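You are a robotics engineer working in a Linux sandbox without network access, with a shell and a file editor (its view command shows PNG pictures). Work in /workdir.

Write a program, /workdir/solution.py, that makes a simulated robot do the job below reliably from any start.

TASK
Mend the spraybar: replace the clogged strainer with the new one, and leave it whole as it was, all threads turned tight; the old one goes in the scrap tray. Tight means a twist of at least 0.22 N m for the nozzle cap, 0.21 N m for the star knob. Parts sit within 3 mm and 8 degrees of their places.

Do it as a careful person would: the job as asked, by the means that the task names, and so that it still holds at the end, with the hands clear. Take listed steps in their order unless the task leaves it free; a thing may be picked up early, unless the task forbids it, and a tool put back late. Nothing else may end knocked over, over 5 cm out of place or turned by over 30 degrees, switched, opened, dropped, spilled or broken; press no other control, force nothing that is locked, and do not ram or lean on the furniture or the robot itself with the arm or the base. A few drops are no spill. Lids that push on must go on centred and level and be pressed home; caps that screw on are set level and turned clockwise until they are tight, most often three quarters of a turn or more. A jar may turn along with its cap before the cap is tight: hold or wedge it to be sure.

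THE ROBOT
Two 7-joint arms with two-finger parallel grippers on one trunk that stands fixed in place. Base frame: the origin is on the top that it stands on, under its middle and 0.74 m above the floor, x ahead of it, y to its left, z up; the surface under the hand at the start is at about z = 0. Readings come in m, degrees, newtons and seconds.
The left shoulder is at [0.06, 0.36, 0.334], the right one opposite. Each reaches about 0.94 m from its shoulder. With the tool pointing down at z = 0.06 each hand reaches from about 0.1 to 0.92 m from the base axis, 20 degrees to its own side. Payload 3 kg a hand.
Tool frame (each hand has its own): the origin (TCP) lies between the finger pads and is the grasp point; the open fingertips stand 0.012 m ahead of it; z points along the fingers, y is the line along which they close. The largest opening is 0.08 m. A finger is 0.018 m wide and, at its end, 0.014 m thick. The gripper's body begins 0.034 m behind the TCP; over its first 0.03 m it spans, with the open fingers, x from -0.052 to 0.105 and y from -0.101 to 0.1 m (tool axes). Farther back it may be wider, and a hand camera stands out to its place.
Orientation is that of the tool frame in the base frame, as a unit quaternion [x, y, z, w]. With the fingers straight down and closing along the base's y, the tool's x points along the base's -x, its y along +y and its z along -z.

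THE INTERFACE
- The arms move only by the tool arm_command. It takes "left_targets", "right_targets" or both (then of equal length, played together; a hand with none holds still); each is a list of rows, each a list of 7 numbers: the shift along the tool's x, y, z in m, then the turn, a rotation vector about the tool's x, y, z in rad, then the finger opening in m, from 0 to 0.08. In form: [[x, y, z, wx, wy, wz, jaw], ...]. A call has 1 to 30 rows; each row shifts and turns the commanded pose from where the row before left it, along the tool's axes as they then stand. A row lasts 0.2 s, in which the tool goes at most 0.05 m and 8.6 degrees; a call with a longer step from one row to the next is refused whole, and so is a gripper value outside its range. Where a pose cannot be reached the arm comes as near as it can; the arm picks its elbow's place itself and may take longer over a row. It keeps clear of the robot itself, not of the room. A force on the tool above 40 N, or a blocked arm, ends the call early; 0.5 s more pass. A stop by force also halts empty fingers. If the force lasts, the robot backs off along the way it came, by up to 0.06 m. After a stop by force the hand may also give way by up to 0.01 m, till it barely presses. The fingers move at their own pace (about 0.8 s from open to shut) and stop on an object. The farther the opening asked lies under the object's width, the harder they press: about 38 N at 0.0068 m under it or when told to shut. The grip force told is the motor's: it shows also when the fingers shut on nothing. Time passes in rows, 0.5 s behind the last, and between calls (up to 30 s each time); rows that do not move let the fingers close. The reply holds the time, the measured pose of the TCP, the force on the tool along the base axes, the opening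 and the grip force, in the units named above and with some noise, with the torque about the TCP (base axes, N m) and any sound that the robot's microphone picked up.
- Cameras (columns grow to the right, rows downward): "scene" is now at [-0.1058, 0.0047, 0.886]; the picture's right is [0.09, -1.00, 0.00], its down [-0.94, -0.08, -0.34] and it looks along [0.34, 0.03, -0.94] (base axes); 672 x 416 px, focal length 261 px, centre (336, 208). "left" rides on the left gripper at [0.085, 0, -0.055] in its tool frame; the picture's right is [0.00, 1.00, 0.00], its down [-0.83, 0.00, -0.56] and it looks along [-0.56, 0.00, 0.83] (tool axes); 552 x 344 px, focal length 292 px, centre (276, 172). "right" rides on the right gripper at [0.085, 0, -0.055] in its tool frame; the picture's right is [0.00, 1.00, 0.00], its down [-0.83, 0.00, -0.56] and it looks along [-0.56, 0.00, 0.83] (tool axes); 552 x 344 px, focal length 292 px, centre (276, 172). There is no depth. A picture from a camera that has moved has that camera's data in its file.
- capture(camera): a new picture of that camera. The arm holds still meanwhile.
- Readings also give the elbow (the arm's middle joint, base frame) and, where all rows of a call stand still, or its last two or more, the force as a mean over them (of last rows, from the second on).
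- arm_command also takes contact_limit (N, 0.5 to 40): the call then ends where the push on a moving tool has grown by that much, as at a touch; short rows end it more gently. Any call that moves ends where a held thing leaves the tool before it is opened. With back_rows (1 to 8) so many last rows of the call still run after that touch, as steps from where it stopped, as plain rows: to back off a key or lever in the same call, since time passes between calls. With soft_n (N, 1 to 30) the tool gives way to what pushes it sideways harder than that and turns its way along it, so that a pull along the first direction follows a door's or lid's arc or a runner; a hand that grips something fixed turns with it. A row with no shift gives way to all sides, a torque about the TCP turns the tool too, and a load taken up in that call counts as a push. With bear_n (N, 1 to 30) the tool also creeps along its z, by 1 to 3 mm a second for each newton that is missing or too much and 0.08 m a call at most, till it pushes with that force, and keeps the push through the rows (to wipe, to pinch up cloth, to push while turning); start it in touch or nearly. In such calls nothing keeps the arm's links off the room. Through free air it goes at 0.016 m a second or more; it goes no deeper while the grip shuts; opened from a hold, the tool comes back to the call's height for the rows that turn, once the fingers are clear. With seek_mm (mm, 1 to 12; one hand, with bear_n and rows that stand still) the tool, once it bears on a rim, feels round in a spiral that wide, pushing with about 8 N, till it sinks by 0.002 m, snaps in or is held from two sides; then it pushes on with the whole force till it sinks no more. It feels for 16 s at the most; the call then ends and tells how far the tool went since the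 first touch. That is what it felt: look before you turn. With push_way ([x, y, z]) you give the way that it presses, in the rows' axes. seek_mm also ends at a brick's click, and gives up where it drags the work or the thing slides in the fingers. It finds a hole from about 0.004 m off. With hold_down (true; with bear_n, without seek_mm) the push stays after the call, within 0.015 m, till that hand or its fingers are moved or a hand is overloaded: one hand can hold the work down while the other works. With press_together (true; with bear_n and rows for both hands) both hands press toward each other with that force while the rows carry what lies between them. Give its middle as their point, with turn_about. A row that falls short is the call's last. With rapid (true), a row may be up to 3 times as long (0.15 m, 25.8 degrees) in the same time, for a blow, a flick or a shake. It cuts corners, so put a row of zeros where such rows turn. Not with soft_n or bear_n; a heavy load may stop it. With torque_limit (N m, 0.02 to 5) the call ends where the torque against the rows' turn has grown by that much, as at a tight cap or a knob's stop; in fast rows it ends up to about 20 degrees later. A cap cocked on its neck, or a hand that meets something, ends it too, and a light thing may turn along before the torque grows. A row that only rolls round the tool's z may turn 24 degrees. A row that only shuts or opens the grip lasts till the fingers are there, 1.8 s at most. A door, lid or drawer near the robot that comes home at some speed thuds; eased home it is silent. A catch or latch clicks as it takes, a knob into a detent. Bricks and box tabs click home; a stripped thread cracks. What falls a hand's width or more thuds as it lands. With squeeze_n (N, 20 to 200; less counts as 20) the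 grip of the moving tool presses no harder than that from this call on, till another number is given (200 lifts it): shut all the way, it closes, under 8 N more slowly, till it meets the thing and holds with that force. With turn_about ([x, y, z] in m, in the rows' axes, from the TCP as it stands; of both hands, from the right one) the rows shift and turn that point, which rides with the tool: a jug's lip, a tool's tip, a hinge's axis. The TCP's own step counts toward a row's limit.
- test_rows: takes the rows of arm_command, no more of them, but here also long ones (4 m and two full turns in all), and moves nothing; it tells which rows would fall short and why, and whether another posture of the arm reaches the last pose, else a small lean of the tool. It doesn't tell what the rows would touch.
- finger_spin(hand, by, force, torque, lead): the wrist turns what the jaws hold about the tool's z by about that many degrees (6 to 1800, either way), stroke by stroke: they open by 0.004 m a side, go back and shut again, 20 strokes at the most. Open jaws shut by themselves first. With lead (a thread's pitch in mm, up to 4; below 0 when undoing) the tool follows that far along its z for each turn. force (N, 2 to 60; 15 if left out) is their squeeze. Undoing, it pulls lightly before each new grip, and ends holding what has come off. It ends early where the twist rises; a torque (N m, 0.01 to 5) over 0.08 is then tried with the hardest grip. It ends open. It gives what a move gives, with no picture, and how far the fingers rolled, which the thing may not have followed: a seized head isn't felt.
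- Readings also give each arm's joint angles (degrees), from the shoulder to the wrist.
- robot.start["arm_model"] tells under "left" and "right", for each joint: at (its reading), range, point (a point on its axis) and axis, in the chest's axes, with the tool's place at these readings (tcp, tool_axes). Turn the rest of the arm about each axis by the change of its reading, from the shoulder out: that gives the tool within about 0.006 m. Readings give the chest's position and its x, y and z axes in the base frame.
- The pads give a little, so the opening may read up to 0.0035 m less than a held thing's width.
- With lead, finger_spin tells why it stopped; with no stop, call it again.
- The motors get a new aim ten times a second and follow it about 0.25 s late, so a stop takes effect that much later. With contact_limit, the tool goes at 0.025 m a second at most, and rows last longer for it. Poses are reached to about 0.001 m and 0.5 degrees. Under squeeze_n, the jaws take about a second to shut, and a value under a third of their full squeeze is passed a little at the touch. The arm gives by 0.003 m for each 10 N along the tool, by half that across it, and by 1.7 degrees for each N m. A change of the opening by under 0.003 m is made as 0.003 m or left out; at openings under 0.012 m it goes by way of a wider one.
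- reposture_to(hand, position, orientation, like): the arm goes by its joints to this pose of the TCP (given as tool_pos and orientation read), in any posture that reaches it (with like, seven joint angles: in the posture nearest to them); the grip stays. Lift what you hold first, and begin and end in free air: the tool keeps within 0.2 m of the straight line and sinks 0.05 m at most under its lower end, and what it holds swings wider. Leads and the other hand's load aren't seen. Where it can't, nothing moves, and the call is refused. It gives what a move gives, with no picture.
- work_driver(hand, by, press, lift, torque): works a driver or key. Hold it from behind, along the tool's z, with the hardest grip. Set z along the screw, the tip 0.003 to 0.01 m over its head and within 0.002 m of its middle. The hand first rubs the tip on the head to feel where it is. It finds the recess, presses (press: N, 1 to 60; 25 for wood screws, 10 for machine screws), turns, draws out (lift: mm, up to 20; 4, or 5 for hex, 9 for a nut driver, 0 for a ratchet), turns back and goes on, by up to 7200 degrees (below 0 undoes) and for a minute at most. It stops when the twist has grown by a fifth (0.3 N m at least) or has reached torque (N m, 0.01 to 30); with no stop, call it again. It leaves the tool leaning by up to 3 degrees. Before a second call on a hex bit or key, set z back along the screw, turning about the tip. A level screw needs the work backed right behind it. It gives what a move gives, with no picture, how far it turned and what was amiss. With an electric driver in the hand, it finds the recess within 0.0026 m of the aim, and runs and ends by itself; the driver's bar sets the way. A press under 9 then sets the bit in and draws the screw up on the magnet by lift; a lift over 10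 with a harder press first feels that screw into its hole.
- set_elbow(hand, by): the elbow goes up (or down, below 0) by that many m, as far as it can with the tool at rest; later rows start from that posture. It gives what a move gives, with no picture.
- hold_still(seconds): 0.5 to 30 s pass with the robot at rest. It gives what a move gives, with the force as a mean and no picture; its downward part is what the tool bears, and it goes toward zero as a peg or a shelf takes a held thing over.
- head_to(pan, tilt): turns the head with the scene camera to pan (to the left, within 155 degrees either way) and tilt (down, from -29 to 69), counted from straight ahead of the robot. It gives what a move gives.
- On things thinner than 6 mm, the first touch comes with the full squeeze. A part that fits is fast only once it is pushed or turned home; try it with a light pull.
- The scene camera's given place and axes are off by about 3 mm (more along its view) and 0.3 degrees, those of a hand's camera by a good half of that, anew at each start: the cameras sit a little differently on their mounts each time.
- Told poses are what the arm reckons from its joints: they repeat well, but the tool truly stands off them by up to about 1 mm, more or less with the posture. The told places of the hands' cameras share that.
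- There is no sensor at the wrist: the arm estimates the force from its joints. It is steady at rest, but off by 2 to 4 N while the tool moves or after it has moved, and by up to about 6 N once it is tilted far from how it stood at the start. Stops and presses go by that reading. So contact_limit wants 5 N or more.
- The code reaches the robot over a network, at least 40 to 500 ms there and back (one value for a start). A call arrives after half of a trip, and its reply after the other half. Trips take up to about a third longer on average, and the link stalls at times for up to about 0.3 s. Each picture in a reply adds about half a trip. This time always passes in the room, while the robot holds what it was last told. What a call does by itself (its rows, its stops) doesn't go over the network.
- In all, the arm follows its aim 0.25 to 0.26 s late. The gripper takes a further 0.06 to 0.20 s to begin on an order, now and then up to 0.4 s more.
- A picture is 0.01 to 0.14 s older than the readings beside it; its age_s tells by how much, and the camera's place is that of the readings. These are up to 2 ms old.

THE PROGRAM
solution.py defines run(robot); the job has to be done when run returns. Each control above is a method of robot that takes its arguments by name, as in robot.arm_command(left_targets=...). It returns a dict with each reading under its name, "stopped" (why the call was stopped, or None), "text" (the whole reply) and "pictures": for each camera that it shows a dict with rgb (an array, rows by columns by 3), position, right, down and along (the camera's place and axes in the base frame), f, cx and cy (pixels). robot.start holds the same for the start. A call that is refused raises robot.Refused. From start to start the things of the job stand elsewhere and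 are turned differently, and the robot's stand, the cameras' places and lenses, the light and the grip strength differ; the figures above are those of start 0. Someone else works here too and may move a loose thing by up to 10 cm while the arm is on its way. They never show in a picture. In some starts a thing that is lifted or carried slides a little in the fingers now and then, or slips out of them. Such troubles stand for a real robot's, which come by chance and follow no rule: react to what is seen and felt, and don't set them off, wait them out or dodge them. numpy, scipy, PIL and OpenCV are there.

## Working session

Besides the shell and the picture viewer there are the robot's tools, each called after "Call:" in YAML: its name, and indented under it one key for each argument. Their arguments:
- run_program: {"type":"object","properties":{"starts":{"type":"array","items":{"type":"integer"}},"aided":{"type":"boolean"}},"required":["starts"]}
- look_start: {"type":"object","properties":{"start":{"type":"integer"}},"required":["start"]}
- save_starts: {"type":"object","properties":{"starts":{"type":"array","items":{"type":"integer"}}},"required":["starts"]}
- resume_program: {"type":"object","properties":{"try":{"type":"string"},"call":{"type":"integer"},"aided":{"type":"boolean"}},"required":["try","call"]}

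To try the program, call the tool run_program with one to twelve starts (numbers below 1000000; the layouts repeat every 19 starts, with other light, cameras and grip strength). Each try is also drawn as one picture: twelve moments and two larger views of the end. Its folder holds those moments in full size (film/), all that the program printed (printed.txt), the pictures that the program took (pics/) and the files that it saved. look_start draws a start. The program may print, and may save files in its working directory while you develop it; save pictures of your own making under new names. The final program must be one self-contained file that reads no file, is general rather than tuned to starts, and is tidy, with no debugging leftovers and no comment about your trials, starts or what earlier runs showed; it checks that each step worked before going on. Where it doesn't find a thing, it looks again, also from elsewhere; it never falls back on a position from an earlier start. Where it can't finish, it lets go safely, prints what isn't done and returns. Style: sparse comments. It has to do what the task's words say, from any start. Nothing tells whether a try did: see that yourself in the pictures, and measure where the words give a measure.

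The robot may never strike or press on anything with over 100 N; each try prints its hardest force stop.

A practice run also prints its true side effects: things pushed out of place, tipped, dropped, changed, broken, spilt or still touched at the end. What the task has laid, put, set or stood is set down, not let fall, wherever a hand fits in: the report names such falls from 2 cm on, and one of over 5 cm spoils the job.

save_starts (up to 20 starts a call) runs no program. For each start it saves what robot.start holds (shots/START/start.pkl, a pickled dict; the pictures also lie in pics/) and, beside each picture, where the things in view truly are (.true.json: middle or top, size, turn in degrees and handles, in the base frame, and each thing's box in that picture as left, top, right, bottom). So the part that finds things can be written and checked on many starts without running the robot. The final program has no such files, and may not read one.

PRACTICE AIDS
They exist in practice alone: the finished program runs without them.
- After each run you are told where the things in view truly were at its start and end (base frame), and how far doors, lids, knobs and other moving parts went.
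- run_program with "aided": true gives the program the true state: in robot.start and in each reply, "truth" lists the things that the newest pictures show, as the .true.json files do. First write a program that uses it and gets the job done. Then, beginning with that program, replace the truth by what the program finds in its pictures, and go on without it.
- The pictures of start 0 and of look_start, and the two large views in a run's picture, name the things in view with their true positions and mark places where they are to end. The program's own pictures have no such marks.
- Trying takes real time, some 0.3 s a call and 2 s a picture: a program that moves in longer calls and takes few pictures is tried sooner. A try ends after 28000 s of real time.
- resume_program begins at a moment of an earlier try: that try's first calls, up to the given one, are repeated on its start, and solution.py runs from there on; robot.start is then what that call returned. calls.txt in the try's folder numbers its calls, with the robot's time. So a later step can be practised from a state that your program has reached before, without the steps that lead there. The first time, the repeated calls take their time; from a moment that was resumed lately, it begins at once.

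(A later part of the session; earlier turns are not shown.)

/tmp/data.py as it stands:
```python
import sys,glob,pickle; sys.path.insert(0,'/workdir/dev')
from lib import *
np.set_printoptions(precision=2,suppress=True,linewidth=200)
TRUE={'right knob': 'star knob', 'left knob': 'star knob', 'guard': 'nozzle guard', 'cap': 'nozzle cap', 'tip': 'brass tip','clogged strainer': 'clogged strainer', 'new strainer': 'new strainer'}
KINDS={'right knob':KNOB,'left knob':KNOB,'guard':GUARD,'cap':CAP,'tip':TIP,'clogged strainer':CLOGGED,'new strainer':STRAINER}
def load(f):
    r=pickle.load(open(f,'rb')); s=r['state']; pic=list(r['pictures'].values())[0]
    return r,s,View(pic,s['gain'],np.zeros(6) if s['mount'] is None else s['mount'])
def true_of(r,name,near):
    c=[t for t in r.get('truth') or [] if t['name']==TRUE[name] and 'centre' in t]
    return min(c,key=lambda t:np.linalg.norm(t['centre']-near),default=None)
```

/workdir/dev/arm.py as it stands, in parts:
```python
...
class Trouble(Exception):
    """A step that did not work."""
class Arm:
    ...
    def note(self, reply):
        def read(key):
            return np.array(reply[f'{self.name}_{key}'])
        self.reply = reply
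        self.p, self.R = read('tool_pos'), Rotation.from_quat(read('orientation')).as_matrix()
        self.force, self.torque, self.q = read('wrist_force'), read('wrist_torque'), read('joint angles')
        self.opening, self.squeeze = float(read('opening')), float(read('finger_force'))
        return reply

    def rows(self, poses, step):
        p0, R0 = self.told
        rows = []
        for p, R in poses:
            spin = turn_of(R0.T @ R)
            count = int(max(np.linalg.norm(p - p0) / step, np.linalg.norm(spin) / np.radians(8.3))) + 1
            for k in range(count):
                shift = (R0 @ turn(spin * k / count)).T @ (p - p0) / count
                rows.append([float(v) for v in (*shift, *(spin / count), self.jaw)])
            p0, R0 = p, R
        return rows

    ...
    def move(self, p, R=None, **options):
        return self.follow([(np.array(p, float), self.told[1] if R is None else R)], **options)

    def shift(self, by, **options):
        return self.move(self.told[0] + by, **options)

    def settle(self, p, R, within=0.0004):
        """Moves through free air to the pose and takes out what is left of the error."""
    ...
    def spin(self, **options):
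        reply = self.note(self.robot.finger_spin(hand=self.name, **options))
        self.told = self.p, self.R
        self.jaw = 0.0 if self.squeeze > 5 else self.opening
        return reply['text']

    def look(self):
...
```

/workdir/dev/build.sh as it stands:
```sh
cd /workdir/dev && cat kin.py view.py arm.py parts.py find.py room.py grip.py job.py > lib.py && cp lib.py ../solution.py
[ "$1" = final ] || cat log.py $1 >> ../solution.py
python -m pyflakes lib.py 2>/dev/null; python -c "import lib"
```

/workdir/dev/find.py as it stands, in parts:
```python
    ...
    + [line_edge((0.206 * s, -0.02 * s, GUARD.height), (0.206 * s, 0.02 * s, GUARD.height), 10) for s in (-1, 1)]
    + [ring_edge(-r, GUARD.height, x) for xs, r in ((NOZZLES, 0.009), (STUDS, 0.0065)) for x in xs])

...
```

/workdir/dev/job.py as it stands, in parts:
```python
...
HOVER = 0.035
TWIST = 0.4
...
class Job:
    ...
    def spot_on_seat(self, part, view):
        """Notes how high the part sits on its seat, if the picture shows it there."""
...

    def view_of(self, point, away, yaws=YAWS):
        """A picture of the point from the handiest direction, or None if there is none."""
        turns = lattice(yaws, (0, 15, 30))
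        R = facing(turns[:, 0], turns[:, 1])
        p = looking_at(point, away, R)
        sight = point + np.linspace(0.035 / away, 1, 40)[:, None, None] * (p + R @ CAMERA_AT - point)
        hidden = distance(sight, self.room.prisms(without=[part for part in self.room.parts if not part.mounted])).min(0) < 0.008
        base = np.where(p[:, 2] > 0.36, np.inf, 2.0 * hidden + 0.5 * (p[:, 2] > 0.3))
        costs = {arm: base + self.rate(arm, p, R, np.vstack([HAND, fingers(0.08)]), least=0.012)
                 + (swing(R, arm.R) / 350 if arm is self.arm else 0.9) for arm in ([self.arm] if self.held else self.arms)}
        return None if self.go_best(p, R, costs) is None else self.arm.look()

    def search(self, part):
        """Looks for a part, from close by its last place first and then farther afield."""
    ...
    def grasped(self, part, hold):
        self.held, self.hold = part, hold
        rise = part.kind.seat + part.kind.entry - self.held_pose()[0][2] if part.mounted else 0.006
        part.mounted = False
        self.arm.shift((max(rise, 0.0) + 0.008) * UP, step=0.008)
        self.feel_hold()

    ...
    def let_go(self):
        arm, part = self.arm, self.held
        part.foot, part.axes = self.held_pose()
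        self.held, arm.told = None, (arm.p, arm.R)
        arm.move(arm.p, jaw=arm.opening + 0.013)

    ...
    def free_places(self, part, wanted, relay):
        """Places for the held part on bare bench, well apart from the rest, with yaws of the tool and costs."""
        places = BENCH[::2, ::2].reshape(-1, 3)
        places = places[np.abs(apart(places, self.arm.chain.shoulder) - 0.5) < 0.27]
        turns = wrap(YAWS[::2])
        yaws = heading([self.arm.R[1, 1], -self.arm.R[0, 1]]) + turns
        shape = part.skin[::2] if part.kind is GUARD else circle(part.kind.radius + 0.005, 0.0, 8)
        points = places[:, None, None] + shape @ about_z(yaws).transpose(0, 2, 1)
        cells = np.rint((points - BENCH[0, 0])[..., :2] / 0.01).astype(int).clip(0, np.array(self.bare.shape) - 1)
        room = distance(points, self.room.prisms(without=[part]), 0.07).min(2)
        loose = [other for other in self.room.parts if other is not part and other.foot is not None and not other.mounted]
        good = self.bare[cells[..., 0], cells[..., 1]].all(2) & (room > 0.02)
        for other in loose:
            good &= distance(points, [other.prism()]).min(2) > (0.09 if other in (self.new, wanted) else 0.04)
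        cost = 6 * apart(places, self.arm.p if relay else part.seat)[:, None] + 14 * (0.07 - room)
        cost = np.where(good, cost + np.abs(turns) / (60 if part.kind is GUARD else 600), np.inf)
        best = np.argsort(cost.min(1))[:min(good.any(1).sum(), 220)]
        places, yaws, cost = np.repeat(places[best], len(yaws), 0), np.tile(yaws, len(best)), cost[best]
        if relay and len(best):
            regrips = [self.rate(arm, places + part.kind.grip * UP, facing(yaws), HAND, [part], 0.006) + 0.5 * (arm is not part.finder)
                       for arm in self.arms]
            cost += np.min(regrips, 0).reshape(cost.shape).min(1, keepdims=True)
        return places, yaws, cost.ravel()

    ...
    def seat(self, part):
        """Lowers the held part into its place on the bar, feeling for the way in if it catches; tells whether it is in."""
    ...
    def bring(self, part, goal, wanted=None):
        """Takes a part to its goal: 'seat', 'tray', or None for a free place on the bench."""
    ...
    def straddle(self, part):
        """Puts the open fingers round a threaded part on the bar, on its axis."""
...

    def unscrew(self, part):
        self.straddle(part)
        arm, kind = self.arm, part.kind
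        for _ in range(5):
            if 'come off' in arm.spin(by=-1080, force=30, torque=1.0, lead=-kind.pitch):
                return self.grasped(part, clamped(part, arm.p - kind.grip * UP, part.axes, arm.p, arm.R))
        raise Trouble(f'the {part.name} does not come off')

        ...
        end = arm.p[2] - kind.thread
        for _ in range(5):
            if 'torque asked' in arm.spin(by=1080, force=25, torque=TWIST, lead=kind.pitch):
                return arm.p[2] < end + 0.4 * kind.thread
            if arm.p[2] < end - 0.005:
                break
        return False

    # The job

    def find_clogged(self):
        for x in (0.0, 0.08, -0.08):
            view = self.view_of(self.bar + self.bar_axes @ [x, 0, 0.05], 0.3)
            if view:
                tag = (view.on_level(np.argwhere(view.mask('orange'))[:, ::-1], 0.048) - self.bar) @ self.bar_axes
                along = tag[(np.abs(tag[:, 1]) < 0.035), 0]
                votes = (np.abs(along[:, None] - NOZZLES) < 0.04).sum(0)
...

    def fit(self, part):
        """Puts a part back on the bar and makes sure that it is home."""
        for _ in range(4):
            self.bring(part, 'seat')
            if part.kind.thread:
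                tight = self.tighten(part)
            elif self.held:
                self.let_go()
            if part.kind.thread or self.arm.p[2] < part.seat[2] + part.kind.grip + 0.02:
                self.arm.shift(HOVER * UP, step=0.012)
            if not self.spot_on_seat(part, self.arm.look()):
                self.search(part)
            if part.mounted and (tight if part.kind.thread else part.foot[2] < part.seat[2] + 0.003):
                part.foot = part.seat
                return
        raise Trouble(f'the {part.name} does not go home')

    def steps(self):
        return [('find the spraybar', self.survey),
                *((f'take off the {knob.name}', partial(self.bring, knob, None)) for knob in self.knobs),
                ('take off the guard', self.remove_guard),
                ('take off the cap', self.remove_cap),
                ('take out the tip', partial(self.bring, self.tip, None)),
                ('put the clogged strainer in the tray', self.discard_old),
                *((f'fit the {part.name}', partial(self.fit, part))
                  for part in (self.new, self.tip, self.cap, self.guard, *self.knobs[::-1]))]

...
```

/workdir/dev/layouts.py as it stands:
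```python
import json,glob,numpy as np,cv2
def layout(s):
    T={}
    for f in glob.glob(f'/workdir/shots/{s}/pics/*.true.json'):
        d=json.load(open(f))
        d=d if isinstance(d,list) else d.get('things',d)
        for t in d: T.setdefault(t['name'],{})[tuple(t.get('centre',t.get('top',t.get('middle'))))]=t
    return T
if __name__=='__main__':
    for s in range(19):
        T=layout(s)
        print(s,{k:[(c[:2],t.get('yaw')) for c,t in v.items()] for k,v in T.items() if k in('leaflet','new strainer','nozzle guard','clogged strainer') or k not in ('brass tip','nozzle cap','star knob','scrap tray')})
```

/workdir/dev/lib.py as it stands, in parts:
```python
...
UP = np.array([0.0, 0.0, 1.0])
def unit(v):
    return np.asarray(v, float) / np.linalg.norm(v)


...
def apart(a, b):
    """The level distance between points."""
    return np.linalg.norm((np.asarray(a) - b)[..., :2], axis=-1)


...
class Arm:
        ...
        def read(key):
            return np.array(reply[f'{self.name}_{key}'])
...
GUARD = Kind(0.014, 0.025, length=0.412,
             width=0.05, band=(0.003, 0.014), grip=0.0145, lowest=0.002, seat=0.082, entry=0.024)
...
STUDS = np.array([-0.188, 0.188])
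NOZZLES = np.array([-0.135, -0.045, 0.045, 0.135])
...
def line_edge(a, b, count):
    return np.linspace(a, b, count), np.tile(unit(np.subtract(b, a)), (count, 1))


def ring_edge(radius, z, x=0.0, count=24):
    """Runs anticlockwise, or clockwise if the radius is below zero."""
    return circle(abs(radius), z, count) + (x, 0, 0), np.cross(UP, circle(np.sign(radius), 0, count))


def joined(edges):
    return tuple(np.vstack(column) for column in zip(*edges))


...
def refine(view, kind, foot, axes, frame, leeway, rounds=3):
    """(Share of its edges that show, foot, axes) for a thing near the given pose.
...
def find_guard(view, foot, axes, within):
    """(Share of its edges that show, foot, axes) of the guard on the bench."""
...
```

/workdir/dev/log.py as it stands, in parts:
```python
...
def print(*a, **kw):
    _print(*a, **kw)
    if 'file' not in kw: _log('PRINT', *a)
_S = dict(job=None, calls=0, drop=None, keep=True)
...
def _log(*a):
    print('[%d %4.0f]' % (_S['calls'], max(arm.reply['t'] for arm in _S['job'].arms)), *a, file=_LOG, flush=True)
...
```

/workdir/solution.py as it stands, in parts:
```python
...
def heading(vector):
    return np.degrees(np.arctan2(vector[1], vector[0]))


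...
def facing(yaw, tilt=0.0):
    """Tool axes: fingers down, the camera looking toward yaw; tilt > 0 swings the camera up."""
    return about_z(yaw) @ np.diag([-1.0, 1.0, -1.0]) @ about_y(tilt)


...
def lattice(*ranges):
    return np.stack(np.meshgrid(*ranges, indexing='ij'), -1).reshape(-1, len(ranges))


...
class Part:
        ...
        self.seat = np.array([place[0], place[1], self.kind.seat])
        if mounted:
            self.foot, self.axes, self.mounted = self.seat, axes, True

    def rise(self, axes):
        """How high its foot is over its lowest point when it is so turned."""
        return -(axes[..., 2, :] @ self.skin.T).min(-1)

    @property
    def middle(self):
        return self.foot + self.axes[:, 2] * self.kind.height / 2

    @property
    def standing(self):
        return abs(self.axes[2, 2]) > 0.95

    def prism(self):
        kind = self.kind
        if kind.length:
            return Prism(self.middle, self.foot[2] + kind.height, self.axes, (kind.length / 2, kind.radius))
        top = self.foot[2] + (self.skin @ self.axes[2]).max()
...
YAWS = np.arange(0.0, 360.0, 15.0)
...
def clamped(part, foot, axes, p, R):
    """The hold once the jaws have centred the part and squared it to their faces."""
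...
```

View /tmp/a.png

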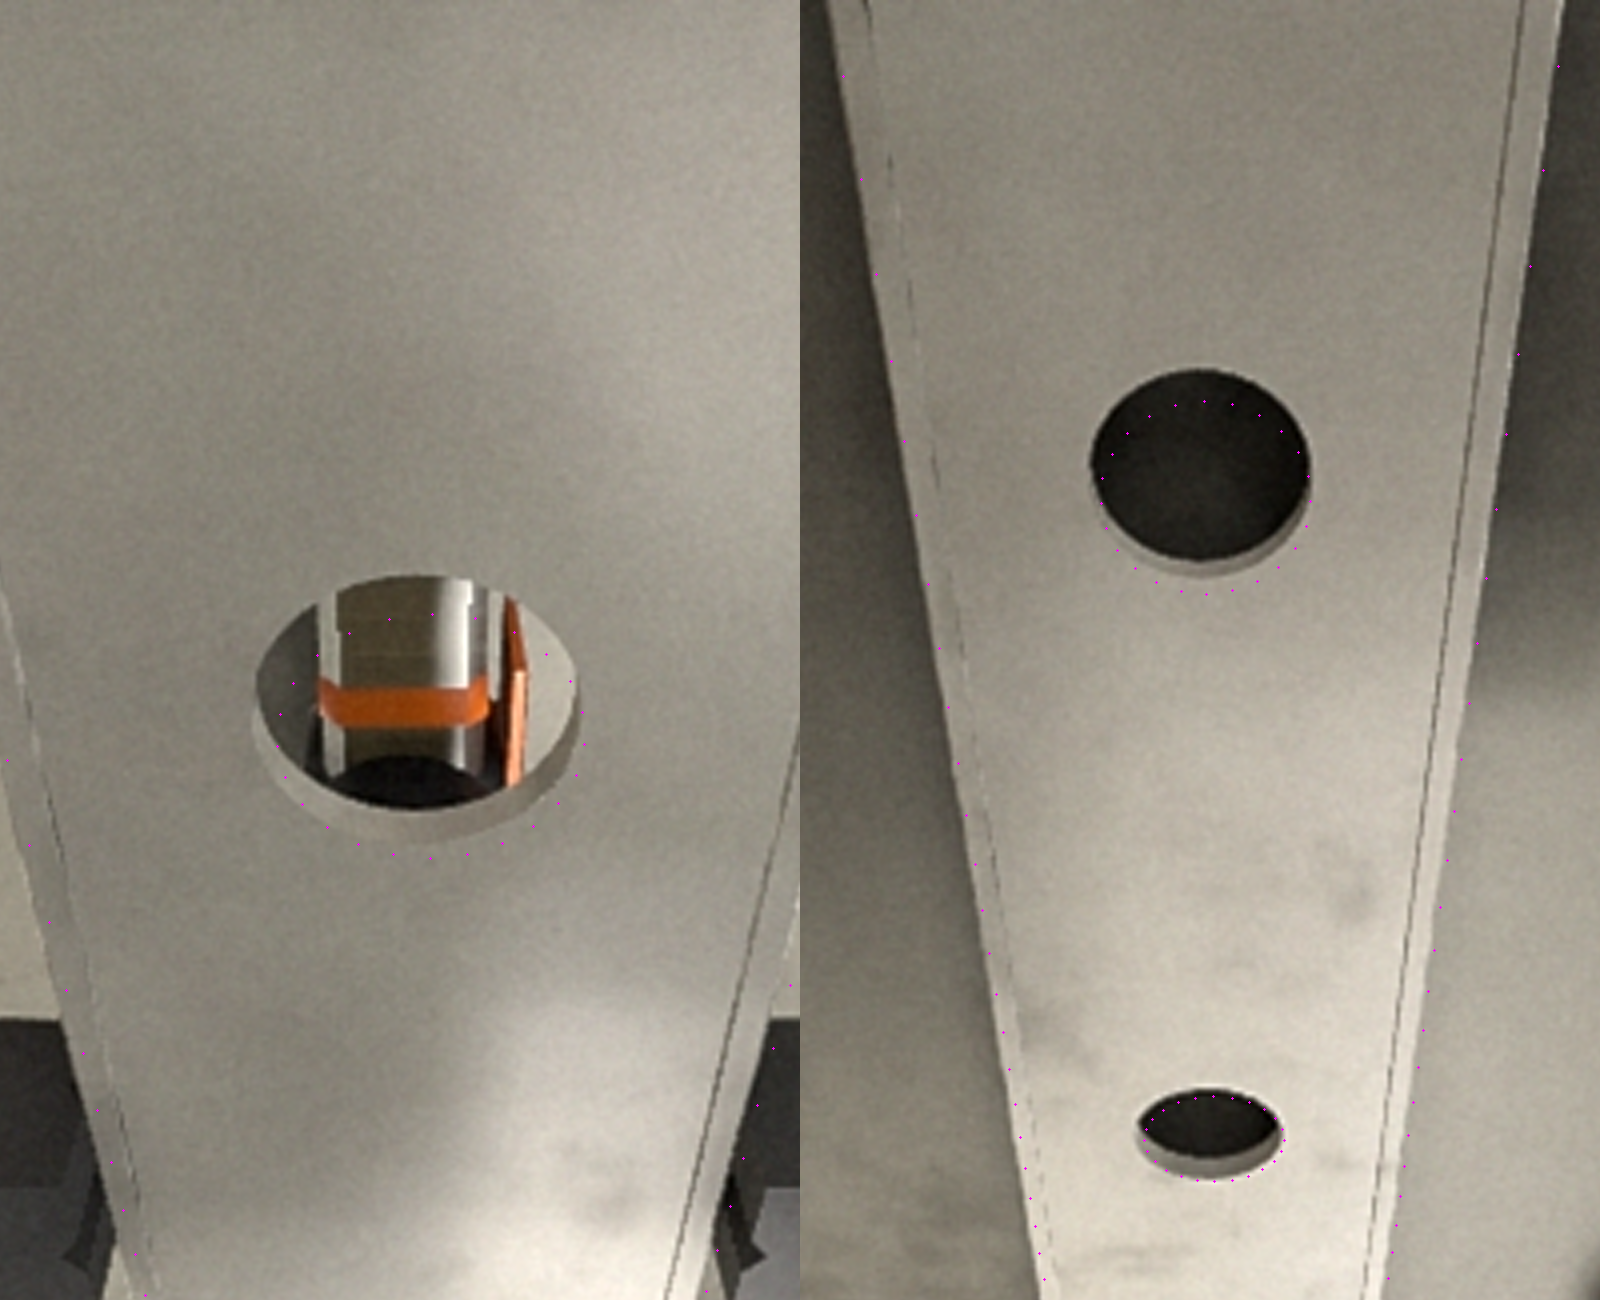

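```bash
cd /workdir && export OMP_NUM_THREADS=1 && cat > /tmp/g.py <<'E'
exec(open('/tmp/data.py').read())
import lib
D=[]
for f in sorted(glob.glob('runs/02[24]_start*/s*.pkl')):
    r,s,v=load(f)
    foot,axes=s['parts']['guard'][:2]
    if s['held']=='guard' and 'look_at_hold' in f:
        D.append((f,'hand',r,s,v,s['p']+s['R']@s['hold'][0],s['R']@s['hold'][1]))
    elif foot is not None and foot[2]<0.01 and apart(foot,s['p'])<0.02 and ('take' in f or 'set_down' in f): D.append((f,'bench',r,s,v,foot,axes))
print(len(D))
H=GUARD.height
for dz,rr,rs in [(0,.009,.0065),(.001,.009,.0065),(.001,.0095,.0065),(.0015,.009,.0065),(.0015,.0085,.006),(.002,.009,.0065)]:
    lib.GUARD_EDGES=joined(
    [line_edge((0.2 * s, 0.025 * s, H), (-0.2 * s, 0.025 * s, H), 60) for s in (-1, 1)]
    + [line_edge((0.206 * s, -0.02 * s, H), (0.206 * s, 0.02 * s, H), 10) for s in (-1, 1)]
    + [ring_edge(-r, H-dz, x) for xs, r in ((NOZZLES, rr), (STUDS, rs)) for x in xs])
    out={'hand':[],'bench':[]}
    for f,how,r,s,v,foot,axes in D:
        R=s['R']; across=unit(np.cross(UP,R[:,1])); fr=np.array([across,R[:,1],np.cross(across,R[:,1])]).T
        if how=='hand': m,ft,ax=refine(v,GUARD,foot,axes,fr,np.array([0.004,0.0015,0.012,3]))
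        else: m,ft,ax=find_guard(v,foot,axes,0.012)
        t=true_of(r,'guard',ft); e=np.array(t['centre'])-ft-ax[:,2]*0.007
        out[how].append([-(e@unit(R[:,0]*[1,1,0]))*1e3,e[2]*1e3,m])
    for k,o in out.items(): o=np.array(o); print(dz,rr,k,'ahead mean %.2f sd %.2f  z mean %.2f  match %.2f'%(o[:,0].mean(),o[:,0].std(),o[:,1].mean(),o[:,2].mean()), o[:,0].round(1))
E
python /tmp/g.py
```

```text
34
0 0.009 hand ahead mean 1.41 sd 1.00  z mean -0.43  match 0.67 [-0.3 -0.1  1.1  1.3  1.3  2.3  2.1  2.1  0.3  1.2  0.5  1.3  1.   1.1  1.   0.1  1.3  2.1  3.3  3.1  1.7  3.2]
0 0.009 bench ahead mean 1.37 sd 0.57  z mean 0.00  match 0.80 [1.1 1.7 1.7 2.4 1.2 0.9 0.5 0.6 1.2 1.3 1.9 2. ]
0.001 0.009 hand ahead mean 1.09 sd 0.83  z mean -0.27  match 0.69 [-0.1  0.3  1.3  1.5  1.5  1.7  1.7  2.3  0.1  0.8  0.1  0.7  0.   0.1  0.8  0.1  1.5  1.3  2.3  1.9  1.3  2.8]
0.001 0.009 bench ahead mean 0.83 sd 0.74  z mean -0.00  match 0.79 [ 0.8  1.2  1.3  1.6  0.4  0.2 -0.3 -0.1  0.5  0.6  2.1  1.9]
0.001 0.0095 hand ahead mean 0.08 sd 1.06  z mean -0.42  match 0.70 [-1.1 -0.9  0.1  0.5  0.5  0.9  1.1  1.1 -0.5 -0.2 -0.9 -0.3 -1.2 -1.1 -1.  -0.9 -0.3 -0.3  1.1  2.9  0.3  1.8]
0.001 0.0095 bench ahead mean 0.28 sd 0.59  z mean 0.00  match 0.78 [ 0.1  0.6  0.5  1.1  0.2 -0.  -0.7 -0.4 -0.1 -0.2  1.1  1.2]
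0.0015 0.009 hand ahead mean 0.70 sd 0.93  z mean -0.45  match 0.70 [-0.5 -0.1  0.9  1.1  1.3  1.5 -0.1  2.1 -0.1  0.6 -0.1  0.5 -0.2 -0.3 -0.2 -0.1  0.7  0.7  1.9  1.5  1.1  3.2]
0.0015 0.009 bench ahead mean 0.47 sd 0.69  z mean 0.00  match 0.78 [ 0.2  0.9  0.8  1.4 -0.5 -0.1 -0.7  0.   0.3  0.4  1.5  1.3]
0.0015 0.0085 hand ahead mean 0.83 sd 0.88  z mean -0.59  match 0.70 [-0.1  0.1  1.5  1.3  1.7  1.7 -0.9  2.3  0.3  0.6 -0.3  0.7  0.  -0.3  0.2  0.3  1.1  0.7  2.1  1.7  1.5  2. ]
0.0015 0.0085 bench ahead mean 0.91 sd 0.67  z mean -0.00  match 0.80 [0.6 1.  1.  2.  0.9 0.7 0.  0.2 0.4 0.3 2.  1.9]
0.002 0.009 hand ahead mean 0.42 sd 0.85  z mean -0.38  match 0.71 [-0.7 -0.3  0.7  0.9  0.9  1.3  1.5  1.7 -0.5  0.2 -0.3  0.3 -0.6 -0.9 -0.4 -0.5  0.3  0.1  1.7  1.3  0.9  1.6]
0.002 0.009 bench ahead mean 0.28 sd 0.69  z mean 0.00  match 0.77 [-0.1  0.4  0.6  1.2 -0.  -0.1 -0.7 -0.5 -0.2 -0.   1.6  1.1]
```

```bash
cd /workdir && python - <<'E'
import re
p='dev/job.py'; s=open(p).read()
a=s.index("    def unscrew(self, part):"); b=s.index("    # The job")
s=s[:a]+'''    def screw(self, part, way, until, **options):
        """Turns a part up (-1) or down (1) its thread, keeping the hand on its axis; tells whether it came to the end."""
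        arm, kind = self.arm, part.kind
        gone = 0.0
        while gone < 2.2 * kind.thread:
            reply = arm.spin(by=way * 1080, lead=way * kind.pitch, **options)
            if until in reply['text']:
                return True
            gone += max(abs(reply['fingers rolled']), 180) / 360 * kind.pitch / 1000
            height = min(gone, kind.thread) if way < 0 else max(kind.thread - gone, 0.002)
            arm.settle(part.seat + (kind.grip + height) * UP, facing(arm.yaw))
        return False

    def unscrew(self, part):
        self.straddle(part)
        arm = self.arm
        if not self.screw(part, -1, 'come off', force=30, torque=1.0):
            raise Trouble(f'the {part.name} does not come off')
        self.grasped(part, clamped(part, arm.p - part.kind.grip * UP, part.axes, arm.p, arm.R))

    def tighten(self, part):
        """Tells whether the twist rose to the torque."""
        if self.hold.lean > 3 or abs(self.hold.foot[2] - part.kind.grip) > 0.004:
            self.let_go()
            part.foot = np.r_[part.seat[:2], part.foot[2]]
            self.arm.shift(HOVER * UP, step=0.012)
        if not self.held:
            self.straddle(part)
        self.held = None
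        return self.screw(part, 1, 'torque asked', force=25, torque=TWIST)

'''+s[b:]
a=s.index("    def fit(self, part):"); b=s.index("    def steps(self):")
s=s[:a]+'''    def is_home(self, part):
        """Looks, twice if need be, whether the part is all the way down on its seat."""
        for view in (self.arm.look, partial(self.view_of, part.seat + part.kind.height * UP, 0.16, tilts=(0,))):
            view = view()
            if view and self.spot_on_seat(part, view) and part.foot[2] < part.seat[2] + 0.003:
                part.foot = part.seat
                return True
        self.search(part)
        return part.mounted and part.foot[2] < part.seat[2] + 0.003

    def fit(self, part):
        """Puts a part back on the bar and makes sure that it is home, and tight if it has a thread."""
        for _ in range(4):
            self.bring(part, 'seat')
            tight = self.tighten(part) if part.kind.thread else True
            if self.held:
                self.let_go()
            self.arm.move(np.maximum(self.arm.told[0], [-1, -1, part.seat[2] + part.kind.grip + HOVER]), step=0.012)
            if self.is_home(part) and tight:
                return
        raise Trouble(f'the {part.name} does not go home')

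'''+s[b:]
s=s.replace("def view_of(self, point, away, yaws=YAWS):","def view_of(self, point, away, yaws=YAWS, tilts=(0, 15, 30)):").replace("turns = lattice(yaws, (0, 15, 30))","turns = lattice(yaws, tilts)")
s=s.replace("yaws = heading([self.arm.R[1, 1], -self.arm.R[0, 1]]) + turns","yaws = self.arm.yaw + turns")
open(p,'w').write(s)
p='dev/arm.py'; s=open(p).read()
s=s.replace("        return reply['text']\n","        return reply\n")
s=s.replace("    def rows(self, poses, step):","    @property\n    def yaw(self):\n        return heading([self.R[1, 1], -self.R[0, 1]])\n\n    def rows(self, poses, step):")
open(p,'w').write(s)
p='dev/find.py'; s=open(p).read()
s=s.replace("[ring_edge(-r, GUARD.height, x) for xs, r in ((NOZZLES, 0.009), (STUDS, 0.0065)) for x in xs]","[ring_edge(-r, GUARD.height - 0.001, x) for xs, r in ((NOZZLES, 0.0095), (STUDS, 0.0065)) for x in xs]")
open(p,'w').write(s)
E
grep -n "rolled" dev/fake.py runs/00[2-9]*/solution.py | head; grep -rn "dict_keys\|keys()" runs/*/printed.txt | head -3; cat dev/fake.py
```

```text
runs/003_start4/printed.txt:23:dict_keys(['stopped', 'text', 't', 'left_tool_pos', 'left_orientation', 'left_wrist_force', 'left_wrist_torque', 'left_opening', 'left_finger_force', 'left_joint angles', 'left_elbow', 'right_tool_pos', 'right_orientation', 'right_wrist_force', 'right_wrist_torque', 'right_opening', 'right_finger_force', 'right_joint angles', 'right_elbow', "right joints allow a turn about the tool's z of", 'chest position', 'chest axes', 'truth', 'pictures']) dict_keys([])
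runs/003_start4/printed.txt:27:dict_keys(['stopped', 'text', 'taken', 'truth', 'pictures'])
"""Kinematic dry run of the planner on the true layouts."""
import sys,pickle,time; sys.path.insert(0,'/workdir/dev')
from lib import *
import lib
from layouts import layout
np.set_printoptions(precision=3,suppress=True,linewidth=200)
EXTRA={9:(.317,.233),13:(.35,.382),18:(.153,.489)}
LY=0
class Fake:
    class Refused(Exception): pass
    def __init__(s,n):
        s.start=pickle.load(open(f'/workdir/shots/{n}/start.pkl','rb')); s.state=dict(s.start); s.state['text']=''; s.state['stopped']=None
        s.ch={k:Chain(s.start,k) for k in('left','right')}; s.trace=[]; s.rows=0
    def put(s,h,p,R,q):
        s.state[h+'_tool_pos']=p; s.state[h+'_orientation']=Rotation.from_matrix(R).as_quat(); s.state[h+'_joint angles']=q
    def arm_command(s,**kw):
        h='left' if 'left_targets' in kw else 'right'; rows=kw[h+'_targets']
        p=np.array(s.state[h+'_tool_pos']); R=Rotation.from_quat(s.state[h+'_orientation']).as_matrix(); P=[];RR=[]
        for r in rows:
            assert np.linalg.norm(r[:3])<=.05 and np.linalg.norm(r[3:6])<=np.radians(8.6)
            p=p+R@r[:3]; R=R@turn(r[3:6]); P.append(p); RR.append(R); s.trace.append((h,p,s.job.held and s.job.held.name)); s.rows+=1
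        q,ok=s.ch[h].inverse(np.array(P),np.array(RR),margin=1)
        if not ok.all(): print('     (fake: IK fails at',np.array(P)[~ok][0],')')
        s.put(h,p,R,q[-1]); jaw=rows[-1][6]
        s.state[h+'_opening']=jaw if jaw>0 else s.width; s.state['text']=''
        return dict(s.state)
    def test_rows(s,**kw): return dict(text='ok')
    def reposture_to(s,hand,position,orientation,like):
        s.put(hand,np.array(position),Rotation.from_quat(orientation).as_matrix(),np.array(like)); return dict(s.state)
    def finger_spin(s,hand,by,**kw):
        r=dict(s.state); r['text']='come off torque asked'; s.width=.032
        if by>0: s.state[hand+'_tool_pos']=r[hand+'_tool_pos']=np.array(r[hand+'_tool_pos'])-[0,0,.007]
        if by<0:
            r[hand+'_opening']=.032; r[hand+'_finger_force']=28; s.state[hand+'_tool_pos']=r[hand+'_tool_pos']=np.array(r[hand+'_tool_pos'])+[0,0,.009]
        return r
def pose(arm): return '%s %s y%.0f t%.0f r%.0f q%s'%(arm.name[0],arm.p.round(3),heading([arm.R[1,1],-arm.R[0,1]]),np.degrees(np.arcsin(arm.R[2,0])),np.degrees(np.arcsin(arm.R[2,1])),arm.q.round().astype(int))
class Dry(Job):
    verbose=True
    def survey(s):
        T=s.T; b=np.array(list(T['nozzle guard'])[0])*[1,1,0]; s.set_bar(b,about_z(90)); [k.assign(b+[0,x,0],s.bar_axes) for k,x in zip(s.knobs,STUDS)]
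        s.arm=s.arms[1]; s.arm.posture(READY_JOINTS); s.arms[0].posture(PARKED_JOINTS)
        L=list(T['leaflet'].values())[0]; A=about_z(L['yaw']+180); s.room.add_leaflet(np.array(L['centre'])*[1,1,0]+.0965*A[:,1],A)
        s.tray.foot=b+[0,-.335,0]; s.block.foot=b+[-.01,.29,0]
        for t in T.get('strainer block',{}).values(): s.block.foot=np.array(t['centre'])*[1,1,0]; s.block.axes=about_z(t['yaw']+90)
        c=s.strainer or (list(T['new strainer'])[0] if 'new strainer' in T else EXTRA.get(s.n,(b[0]-.07,b[1]+.2)))
        s.new.foot=np.array([c[0],c[1],0])
        if s.n==11 and not s.strainer: s.new.axes=about_z(LY)@about_y(82); s.new.foot=np.array(c)-.017*s.new.axes[:,2]
        s.bare=np.ones(BENCH.shape[:2],bool)
    def spot(s,*a,**k): return True
    def look_at_hold(s,*a): return False
    def spot_on_seat(s,part,view): part.foot=part.seat; return True
    def calibrate(s,knob): s.arm.mount=np.zeros(6)
    def find_clogged(s): s.view_of(s.bar+[0,0,.05],.3); return .045
    def hover(s,part,*a):
        s.robot.width=part.kind.width; return super().hover(part,*a)
    def grasped(s,part,*a):
        if s.verbose and (s.verbose>1 or part in(s.new,)): print('   take',part.name,pose(s.arm))
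        super().grasped(part,*a)
    def let_go(s):
        if s.verbose and (s.verbose>1 or s.held in(s.new,)): print('   put ',s.held.name,pose(s.arm))
        part=s.held; super().let_go()
        if not part.kind.length:
            sl=np.degrees(np.arcsin(min(1,part.axes[2,2]))); sl=min(part.kind.slopes,key=lambda x:abs(x-sl))
            if sl!=90 or part.axes[2,2]<.9999: part.axes=about_z(heading(part.axes[:,2]))@about_y(90-sl)
    def in_place(s,*a,**k): return True
Arm.look=lambda s:None
lib.find_level=lambda v,p,f,m=0:(f,0)
def dry(n,verbose=1,strainer=None):
    r=Fake(n); j=Dry(r); r.job=j; j.robot=r; j.T=layout(24 if n==5 else n); j.n=n; j.verbose=verbose; j.strainer=strainer; t=time.time()
    print('layout',n)
    try:
        for name,f in j.steps(): f()
    except Trouble as e: print('   TROUBLE',e)
    z={}
    for h,p,w in r.trace:
        if w: z[w]=max(z.get(w,0),p[2])
    print('   rows',r.rows,'cpu %.0f'%(time.time()-t),'top',{k[:5]:round(float(v),2) for k,v in z.items()})
    return r,j
if __name__=='__main__':
    for n in sys.argv[2:]: dry(int(n),int(sys.argv[1]))
```

```bash
cd /workdir && cat > dev/x_drop.py <<'E'
DROP = {k: 1.0 for k in range(1, 13)}
def PLAN(job, steps):
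    def safe(f):
        try: f()
        except Trouble as e:
            _log('TROUBLE', e)
            if job.held: raise
            _S['bad'] = _S.get('bad', 0) + 1
            if _S['bad'] > 2: raise
    return [(n, partial(safe, f) if 'guard' not in n else f) for n, f in steps]
E
export OMP_NUM_THREADS=1; sh dev/build.sh x_drop.py && cd dev && python fake.py 0 0 11
```

```text
layout 0
   TROUBLE the new strainer was not found
   rows 823 cpu 15 top {'right': 0.13, 'left ': 0.17, 'guard': 0.21, 'cap': 0.14, 'tip': 0.12, 'clogg': 0.16, 'new s': 0.16}
layout 11
   TROUBLE the new strainer was not found
   rows 904 cpu 22 top {'right': 0.13, 'left ': 0.13, 'guard': 0.3, 'cap': 0.14, 'tip': 0.12, 'clogg': 0.16, 'new s': 0.16}
```

```bash
cd /workdir/dev && export OMP_NUM_THREADS=1 && sed -i 's/^Arm.look=lambda s:None/Arm.look=lambda s:True/' fake.py && python fake.py 0 0
```

```text
layout 0
     (fake: IK fails at [ 0.21  -0.1    0.176] )
   rows 897 cpu 13 top {'right': 0.14, 'left ': 0.17, 'guard': 0.27, 'cap': 0.14, 'tip': 0.12, 'clogg': 0.16, 'new s': 0.16}
```

Call:
run_program:
  starts: [7,1,8,12]
  aided: true

```text
start 7: the program ran to its end; ended at 752 s after 283 calls; force stops 0; side effects: wj tip2 is still touched; picture: runs/025_start7/film.png
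truly, at the start (base frame, m): brass tip middle [0.26, 0.235, 0.09], turned -90.0 degrees; new strainer middle [0.333, 0.275, 0.017], turned -50.0 degrees; brass tip middle [0.26, 0.145, 0.09], turned -90.0 degrees; brass tip middle [0.26, 0.055, 0.09], turned -90.0 degrees; brass tip middle [0.26, -0.035, 0.09], turned -90.0 degrees; nozzle guard middle [0.26, 0.1, 0.089], turned -90.0 degrees; nozzle cap middle [0.26, 0.235, 0.075], turned -90.0 degrees; nozzle cap middle [0.26, 0.145, 0.075], turned -90.0 degrees; nozzle cap middle [0.26, 0.055, 0.075], turned -90.0 degrees; nozzle cap middle [0.26, -0.035, 0.075], turned -90.0 degrees; star knob middle [0.26, 0.288, 0.105], turned -90.0 degrees; star knob middle [0.26, -0.088, 0.105], turned -90.0 degrees; leaflet middle [0.583, 0.174, 0.133], turned -102.0 degrees
truly, at the end (base frame, m): brass tip middle [0.195, 0.075, 0.025], turned -88.0 degrees; brass tip middle [0.26, 0.055, 0.09], turned -90.0 degrees; brass tip middle [0.26, -0.035, 0.09], turned -90.0 degrees; nozzle guard middle [0.491, -0.249, 0.007], turned -88.0 degrees; nozzle cap middle [0.159, 0.141, 0.015], turned 41.0 degrees; nozzle cap middle [0.26, 0.055, 0.075], turned -90.0 degrees; nozzle cap middle [0.26, -0.035, 0.075], turned -90.0 degrees; star knob middle [0.228, 0.221, 0.009], turned -64.0 degrees; scrap tray top [0.26, -0.235, 0.004], turned -90.0 degrees; scrap tray middle [0.26, -0.235, 0.014], turned -90.0 degrees; strainer block middle [0.25, 0.39, 0.015], turned -90.0 degrees; leaflet middle [0.583, 0.174, 0.133], turned -102.0 degrees
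the right knob slipped out
the left knob slipped out
the guard slipped out
the cap slipped out
the tip slipped out
Stopped: no room for the tip. Not done: take out the tip; put the clogged strainer in the tray; fit the new strainer; fit the tip; fit the cap; fit the guard; fit the left knob; fit the right knob

start 1: the program ran to its end; ended at 867 s after 387 calls; force stops 0; side effects: wj tip2 is still touched; wj clogged was dropped, not set down; picture: runs/025_start1/film.png
truly, at the start (base frame, m): brass tip middle [0.31, 0.235, 0.09], turned -90.0 degrees; new strainer middle [0.236, 0.432, 0.017], turned -127.0 degrees; brass tip middle [0.31, 0.145, 0.09], turned -90.0 degrees; brass tip middle [0.31, 0.055, 0.09], turned -90.0 degrees; brass tip middle [0.31, -0.035, 0.09], turned -90.0 degrees; nozzle guard middle [0.31, 0.1, 0.089], turned -90.0 degrees; star knob middle [0.31, 0.288, 0.105], turned -90.0 degrees; star knob middle [0.31, -0.088, 0.105], turned -90.0 degrees; scrap tray top [0.31, -0.235, 0.004], turned -90.0 degrees; leaflet middle [0.523, 0.137, 0.133], turned -101.0 degrees; strainer block middle [0.3, 0.39, 0.015], turned -90.0 degrees; scrap tray middle [0.31, -0.235, 0.014], turned -90.0 degrees
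truly, at the end (base frame, m): brass tip middle [0.31, 0.235, 0.09], turned -90.0 degrees; new strainer middle [0.31, 0.145, 0.066], turned -111.0 degrees; brass tip middle [0.119, 0.086, 0.023], turned -176.0 degrees; brass tip middle [0.31, 0.055, 0.09], turned -90.0 degrees; brass tip middle [0.31, -0.035, 0.09], turned -90.0 degrees; nozzle guard middle [0.449, -0.282, 0.007], turned -78.0 degrees; nozzle cap middle [0.31, 0.235, 0.075], turned -90.0 degrees; nozzle cap middle [0.24, 0.16, 0.015], turned 93.0 degrees; nozzle cap middle [0.31, 0.055, 0.075], turned -90.0 degrees; nozzle cap middle [0.31, -0.035, 0.075], turned -90.0 degrees; star knob middle [0.278, 0.252, 0.009], turned -97.0 degrees; clogged strainer middle [0.366, -0.055, 0.009], turned -133.0 degrees; strainer block middle [0.3, 0.39, 0.015], turned -90.0 degrees; leaflet middle [0.523, 0.137, 0.133], turned -101.0 degrees
the right knob slipped out
the left knob slipped out
the guard slipped out
the cap slipped out
the tip slipped out
the clogged strainer slipped out
the new strainer slipped out
the tip slipped out
the tip slipped out
Stopped: no room for the tip. Not done: fit the tip; fit the cap; fit the guard; fit the left knob; fit the right knob

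start 8: the program ran to its end; ended at 530 s after 124 calls; force stops 0; side effects: none; picture: runs/025_start8/film.png
truly, at the start (base frame, m): new strainer middle [0.371, 0.382, 0.017], turned 5.0 degrees; brass tip middle [0.31, 0.105, 0.09], turned -90.0 degrees; brass tip middle [0.31, 0.015, 0.09], turned -90.0 degrees; nozzle guard middle [0.31, 0.15, 0.089], turned -90.0 degrees; star knob middle [0.31, 0.338, 0.105], turned -90.0 degrees; star knob middle [0.31, -0.038, 0.105], turned -90.0 degrees; scrap tray top [0.31, -0.185, 0.004], turned -90.0 degrees; leaflet middle [0.591, 0.129, 0.133], turned -77.0 degrees; strainer block middle [0.3, 0.44, 0.015], turned -90.0 degrees; scrap tray middle [0.31, -0.185, 0.014], turned -90.0 degrees; penetrating oil can middle [0.74, -0.4, 0.099], turned -96.0 degrees
truly, at the end (base frame, m): 
the right knob slipped out
the left knob slipped out
CRASH RecursionError('maximum recursion depth exceeded')

start 12: the program ran to its end; ended at 1098 s after 369 calls; force stops 0; side effects: wj strainer2 is still touched; picture: runs/025_start12/film.png
truly, at the start (base frame, m): brass tip middle [0.21, 0.185, 0.09], turned -90.0 degrees; new strainer middle [0.27, 0.108, 0.017], turned 20.0 degrees; brass tip middle [0.21, 0.095, 0.09], turned -90.0 degrees; brass tip middle [0.21, 0.005, 0.09], turned -90.0 degrees; brass tip middle [0.21, -0.085, 0.09], turned -90.0 degrees; nozzle guard middle [0.21, 0.05, 0.089], turned -90.0 degrees; nozzle cap middle [0.21, 0.185, 0.075], turned -90.0 degrees; nozzle cap middle [0.21, 0.095, 0.075], turned -90.0 degrees; nozzle cap middle [0.21, 0.005, 0.075], turned -90.0 degrees; nozzle cap middle [0.21, -0.085, 0.075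], turned -90.0 degrees; star knob middle [0.21, 0.238, 0.105], turned -90.0 degrees; star knob middle [0.21, -0.138, 0.105], turned -90.0 degrees; scrap tray top [0.21, -0.285, 0.004], turned -90.0 degrees; penetrating oil can middle [0.64, -0.5, 0.099], turned -96.0 degrees; leaflet middle [0.487, -0.018, 0.133], turned -75.0 degrees; scrap tray middle [0.21, -0.285, 0.014], turned -90.0 degrees
truly, at the end (base frame, m): brass tip middle [0.21, 0.185, 0.09], turned -90.0 degrees; new strainer middle [0.27, 0.108, 0.031], turned 20.0 degrees; brass tip middle [0.21, 0.095, 0.09], turned -90.0 degrees; brass tip middle [0.21, 0.005, 0.09], turned -90.0 degrees; brass tip middle [0.21, -0.085, 0.09], turned -90.0 degrees; nozzle guard middle [0.309, -0.027, 0.019], turned -91.0 degrees; nozzle cap middle [0.21, 0.185, 0.075], turned -90.0 degrees; nozzle cap middle [0.21, 0.095, 0.075], turned -90.0 degrees; nozzle cap middle [0.21, 0.005, 0.075], turned -90.0 degrees; nozzle cap middle [0.21, -0.085, 0.075], turned -90.0 degrees; star knob middle [0.31, -0.175, 0.015], turned 59.0 degrees; scrap tray top [0.21, -0.287, 0.004], turned -91.0 degrees; leaflet middle [0.487, -0.018, 0.133], turned -75.0 degrees; scrap tray middle [0.21, -0.287, 0.014], turned -91.0 degrees
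the right knob slipped out
the left knob slipped out
the guard slipped out
CRASH TypeError("unsupported operand type(s) for -: 'float' and 'NoneType'")
```

```bash
cd /workdir && cat > /tmp/lg.sh <<'E'
# compact log: lg.sh run [grep -v pattern]
grep -v "spin \|calibrated\|? test\|on seat .* True\|PRINT the" runs/$1/log.txt | sed 's/  */ /g; s/\[ /[/g; s/ \]/]/g' | awk '{k=$3" "$4" "$5" "$NF; if ($0 ~ /spot .* False$/) {n++; next} if (n) {print "   (" n " x spot False)"; n=0} print}' | cut -c1-${2:-150}
E
sh /tmp/lg.sh 025_start7; sh /tmp/lg.sh 025_start8 | head -40
```

```text
[0 0] == STEP 0 find the spraybar
[16 29] spot tray True [0.258 -0.235 0.] 
[16 29] spot block True [0.253 0.39 0.] 
[16 29] spot new strainer True [0.332 0.276 0.] 
[16 29] == STEP 1 take off the right knob
[60 249] DROPPED right knob [0.2113 -0.0886 0.1364]
   (13 x spot False)
[101 308] TROUBLE the right knob was not found
[101 308] == STEP 2 take off the left knob
[149 545] DROPPED left knob [0.2107 0.2428 0.128]
   (1 x spot False)
[156 561] spot left knob True [0.228 0.221 0.] err [-0.5 -0.4 0.] lean 0/0
[156 561] spot block True [0.252 0.389 0.] err [-1.8 0.8 0.] lean 0/0
[156 561] hover left knob None
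[156 561] TROUBLE no hand fits at the left knob
[156 561] == STEP 3 take off the guard
[158 566] hover guard ('r [0.26 0.1 0.132] yaw 90 tilt -0 roll -0', 'jaw 0.057', 'TIGHT', '')
[167 574] hold guard r [0.26 0.1 0.129] yaw 90 tilt -0 roll -0 op 0.0497 dz -0.1 err [-0. -0.9 0.4] lean 0/0
[178 574] DROPPED guard [0.4846 -0.2411 0.2962]
[182 587] spot guard True [0.494 -0.339 0.] err [-3. 90.5 0.] lean 0/0
[182 587] spot tray True [0.257 -0.234 0.] err [3.3 -0.8 0.] lean 0/0
[182 587] == STEP 4 take off the cap
[186 597] spot new strainer True [0.332 0.274 0.] err [0.5 0.6 0.] lean 0/0
[210 675] DROPPED cap [0.2032 0.1328 0.1037]
[214 687] spot cap True [0.201 0.133 0.] err [0.2 0.1 0.] lean 0/0
[216 693] hover cap ('r [0.198 0.132 0.058] yaw 12 tilt -15 roll -0', 'jaw 0.046', '', '')
[217 693] spot cap True [0.202 0.133 0.] err [-1.5 -0.1 0.] lean 0/0
[236 705] hold cap r [0.159 0.14 0.039] yaw 12 tilt -15 roll 0 op 0.0336 dz -0.0 err [-1.4 -0.3 0.2] lean 0/0
[244 712] spot cap True [0.16 0.141 0.] err [-0.9 -0.4 0.] lean 0/0
[244 712] == STEP 5 take out the tip
[246 715] hover tip ('r [0.263 0.145 0.133] yaw -30 tilt -0 roll -0', 'jaw 0.025', '', '')
[264 724] DROPPED tip [0.1909 0.0772 0.0763]
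[268 733] spot tip True [0.197 0.075 0.] err [-1.8 0.9 0.] lean 0/35
[270 737] hover tip ('r [0.196 0.074 0.057] yaw 30 tilt -8 roll 0', 'jaw 0.025', '', '')
[271 737] spot tip True [0.188 0.075 0.003] err [-0.6 0.3 0.] lean 38/35
[273 743] hover tip ('r [0.2 0.076 0.058] yaw -176 tilt 25 roll 0', 'jaw 0.025', '', '')
[274 743] spot tip True [0.188 0.075 0.003] err [-0.3 0.7 0.] lean 38/35
[283 752] hold tip r [0.199 0.075 0.036] yaw 180 tilt 25 roll 0 op 0.0119 dz -8.1 err [-0. -0.2 -0.8] lean 38/35
[283 752] TROUBLE no room for the tip
[283 752] PRINT Stopped: no room for the tip. Not done: take out the tip; put the clogged strainer in the tray; fit the new strainer; fit the tip; fit
[283 752] cpu 18 s
[0 0] == STEP 0 find the spraybar
[16 31] spot tray True [0.306 -0.182 0.] 
[16 31] spot block True [0.301 0.441 0.] 
[16 31] spot new strainer True [0.373 0.384 0.] 
[16 31] == STEP 1 take off the right knob
[59 253] DROPPED right knob [0.3954 -0.0425 0.1246]
   (3 x spot False)
[73 276] spot right knob True [0.289 0.271 0.] lean 0
[73 276] spot tray True [0.311 -0.184 0.] lean 0
[73 276] hover right knob None
[73 276] TROUBLE no hand fits at the right knob
[73 276] == STEP 2 take off the left knob
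[120 518] DROPPED left knob [0.278 0.2997 0.1302]
[124 530] spot left knob True [0.235 0.3 0.] lean 0
[124 530] hover left knob None
[124 530] hover right knob None
[124 530] hover left knob None
[124 530] hover right knob None
[124 530] hover left knob None
[124 530] hover right knob None
[124 530] hover left knob None
[124 530] hover right knob None
[124 530] hover left knob None
[124 530] hover right knob None
[124 530] hover left knob None
[124 530] hover right knob None
[124 530] hover left knob None
[124 530] hover right knob None
[124 530] hover left knob None
[124 530] hover right knob None
[124 530] hover left knob None
[124 530] hover right knob None
[124 530] hover left knob None
[124 530] hover right knob None
[124 530] hover left knob None
[124 530] hover right knob None
[124 530] hover left knob None
[124 530] hover right knob None
[124 530] hover left knob None
[124 530] hover right knob None
```

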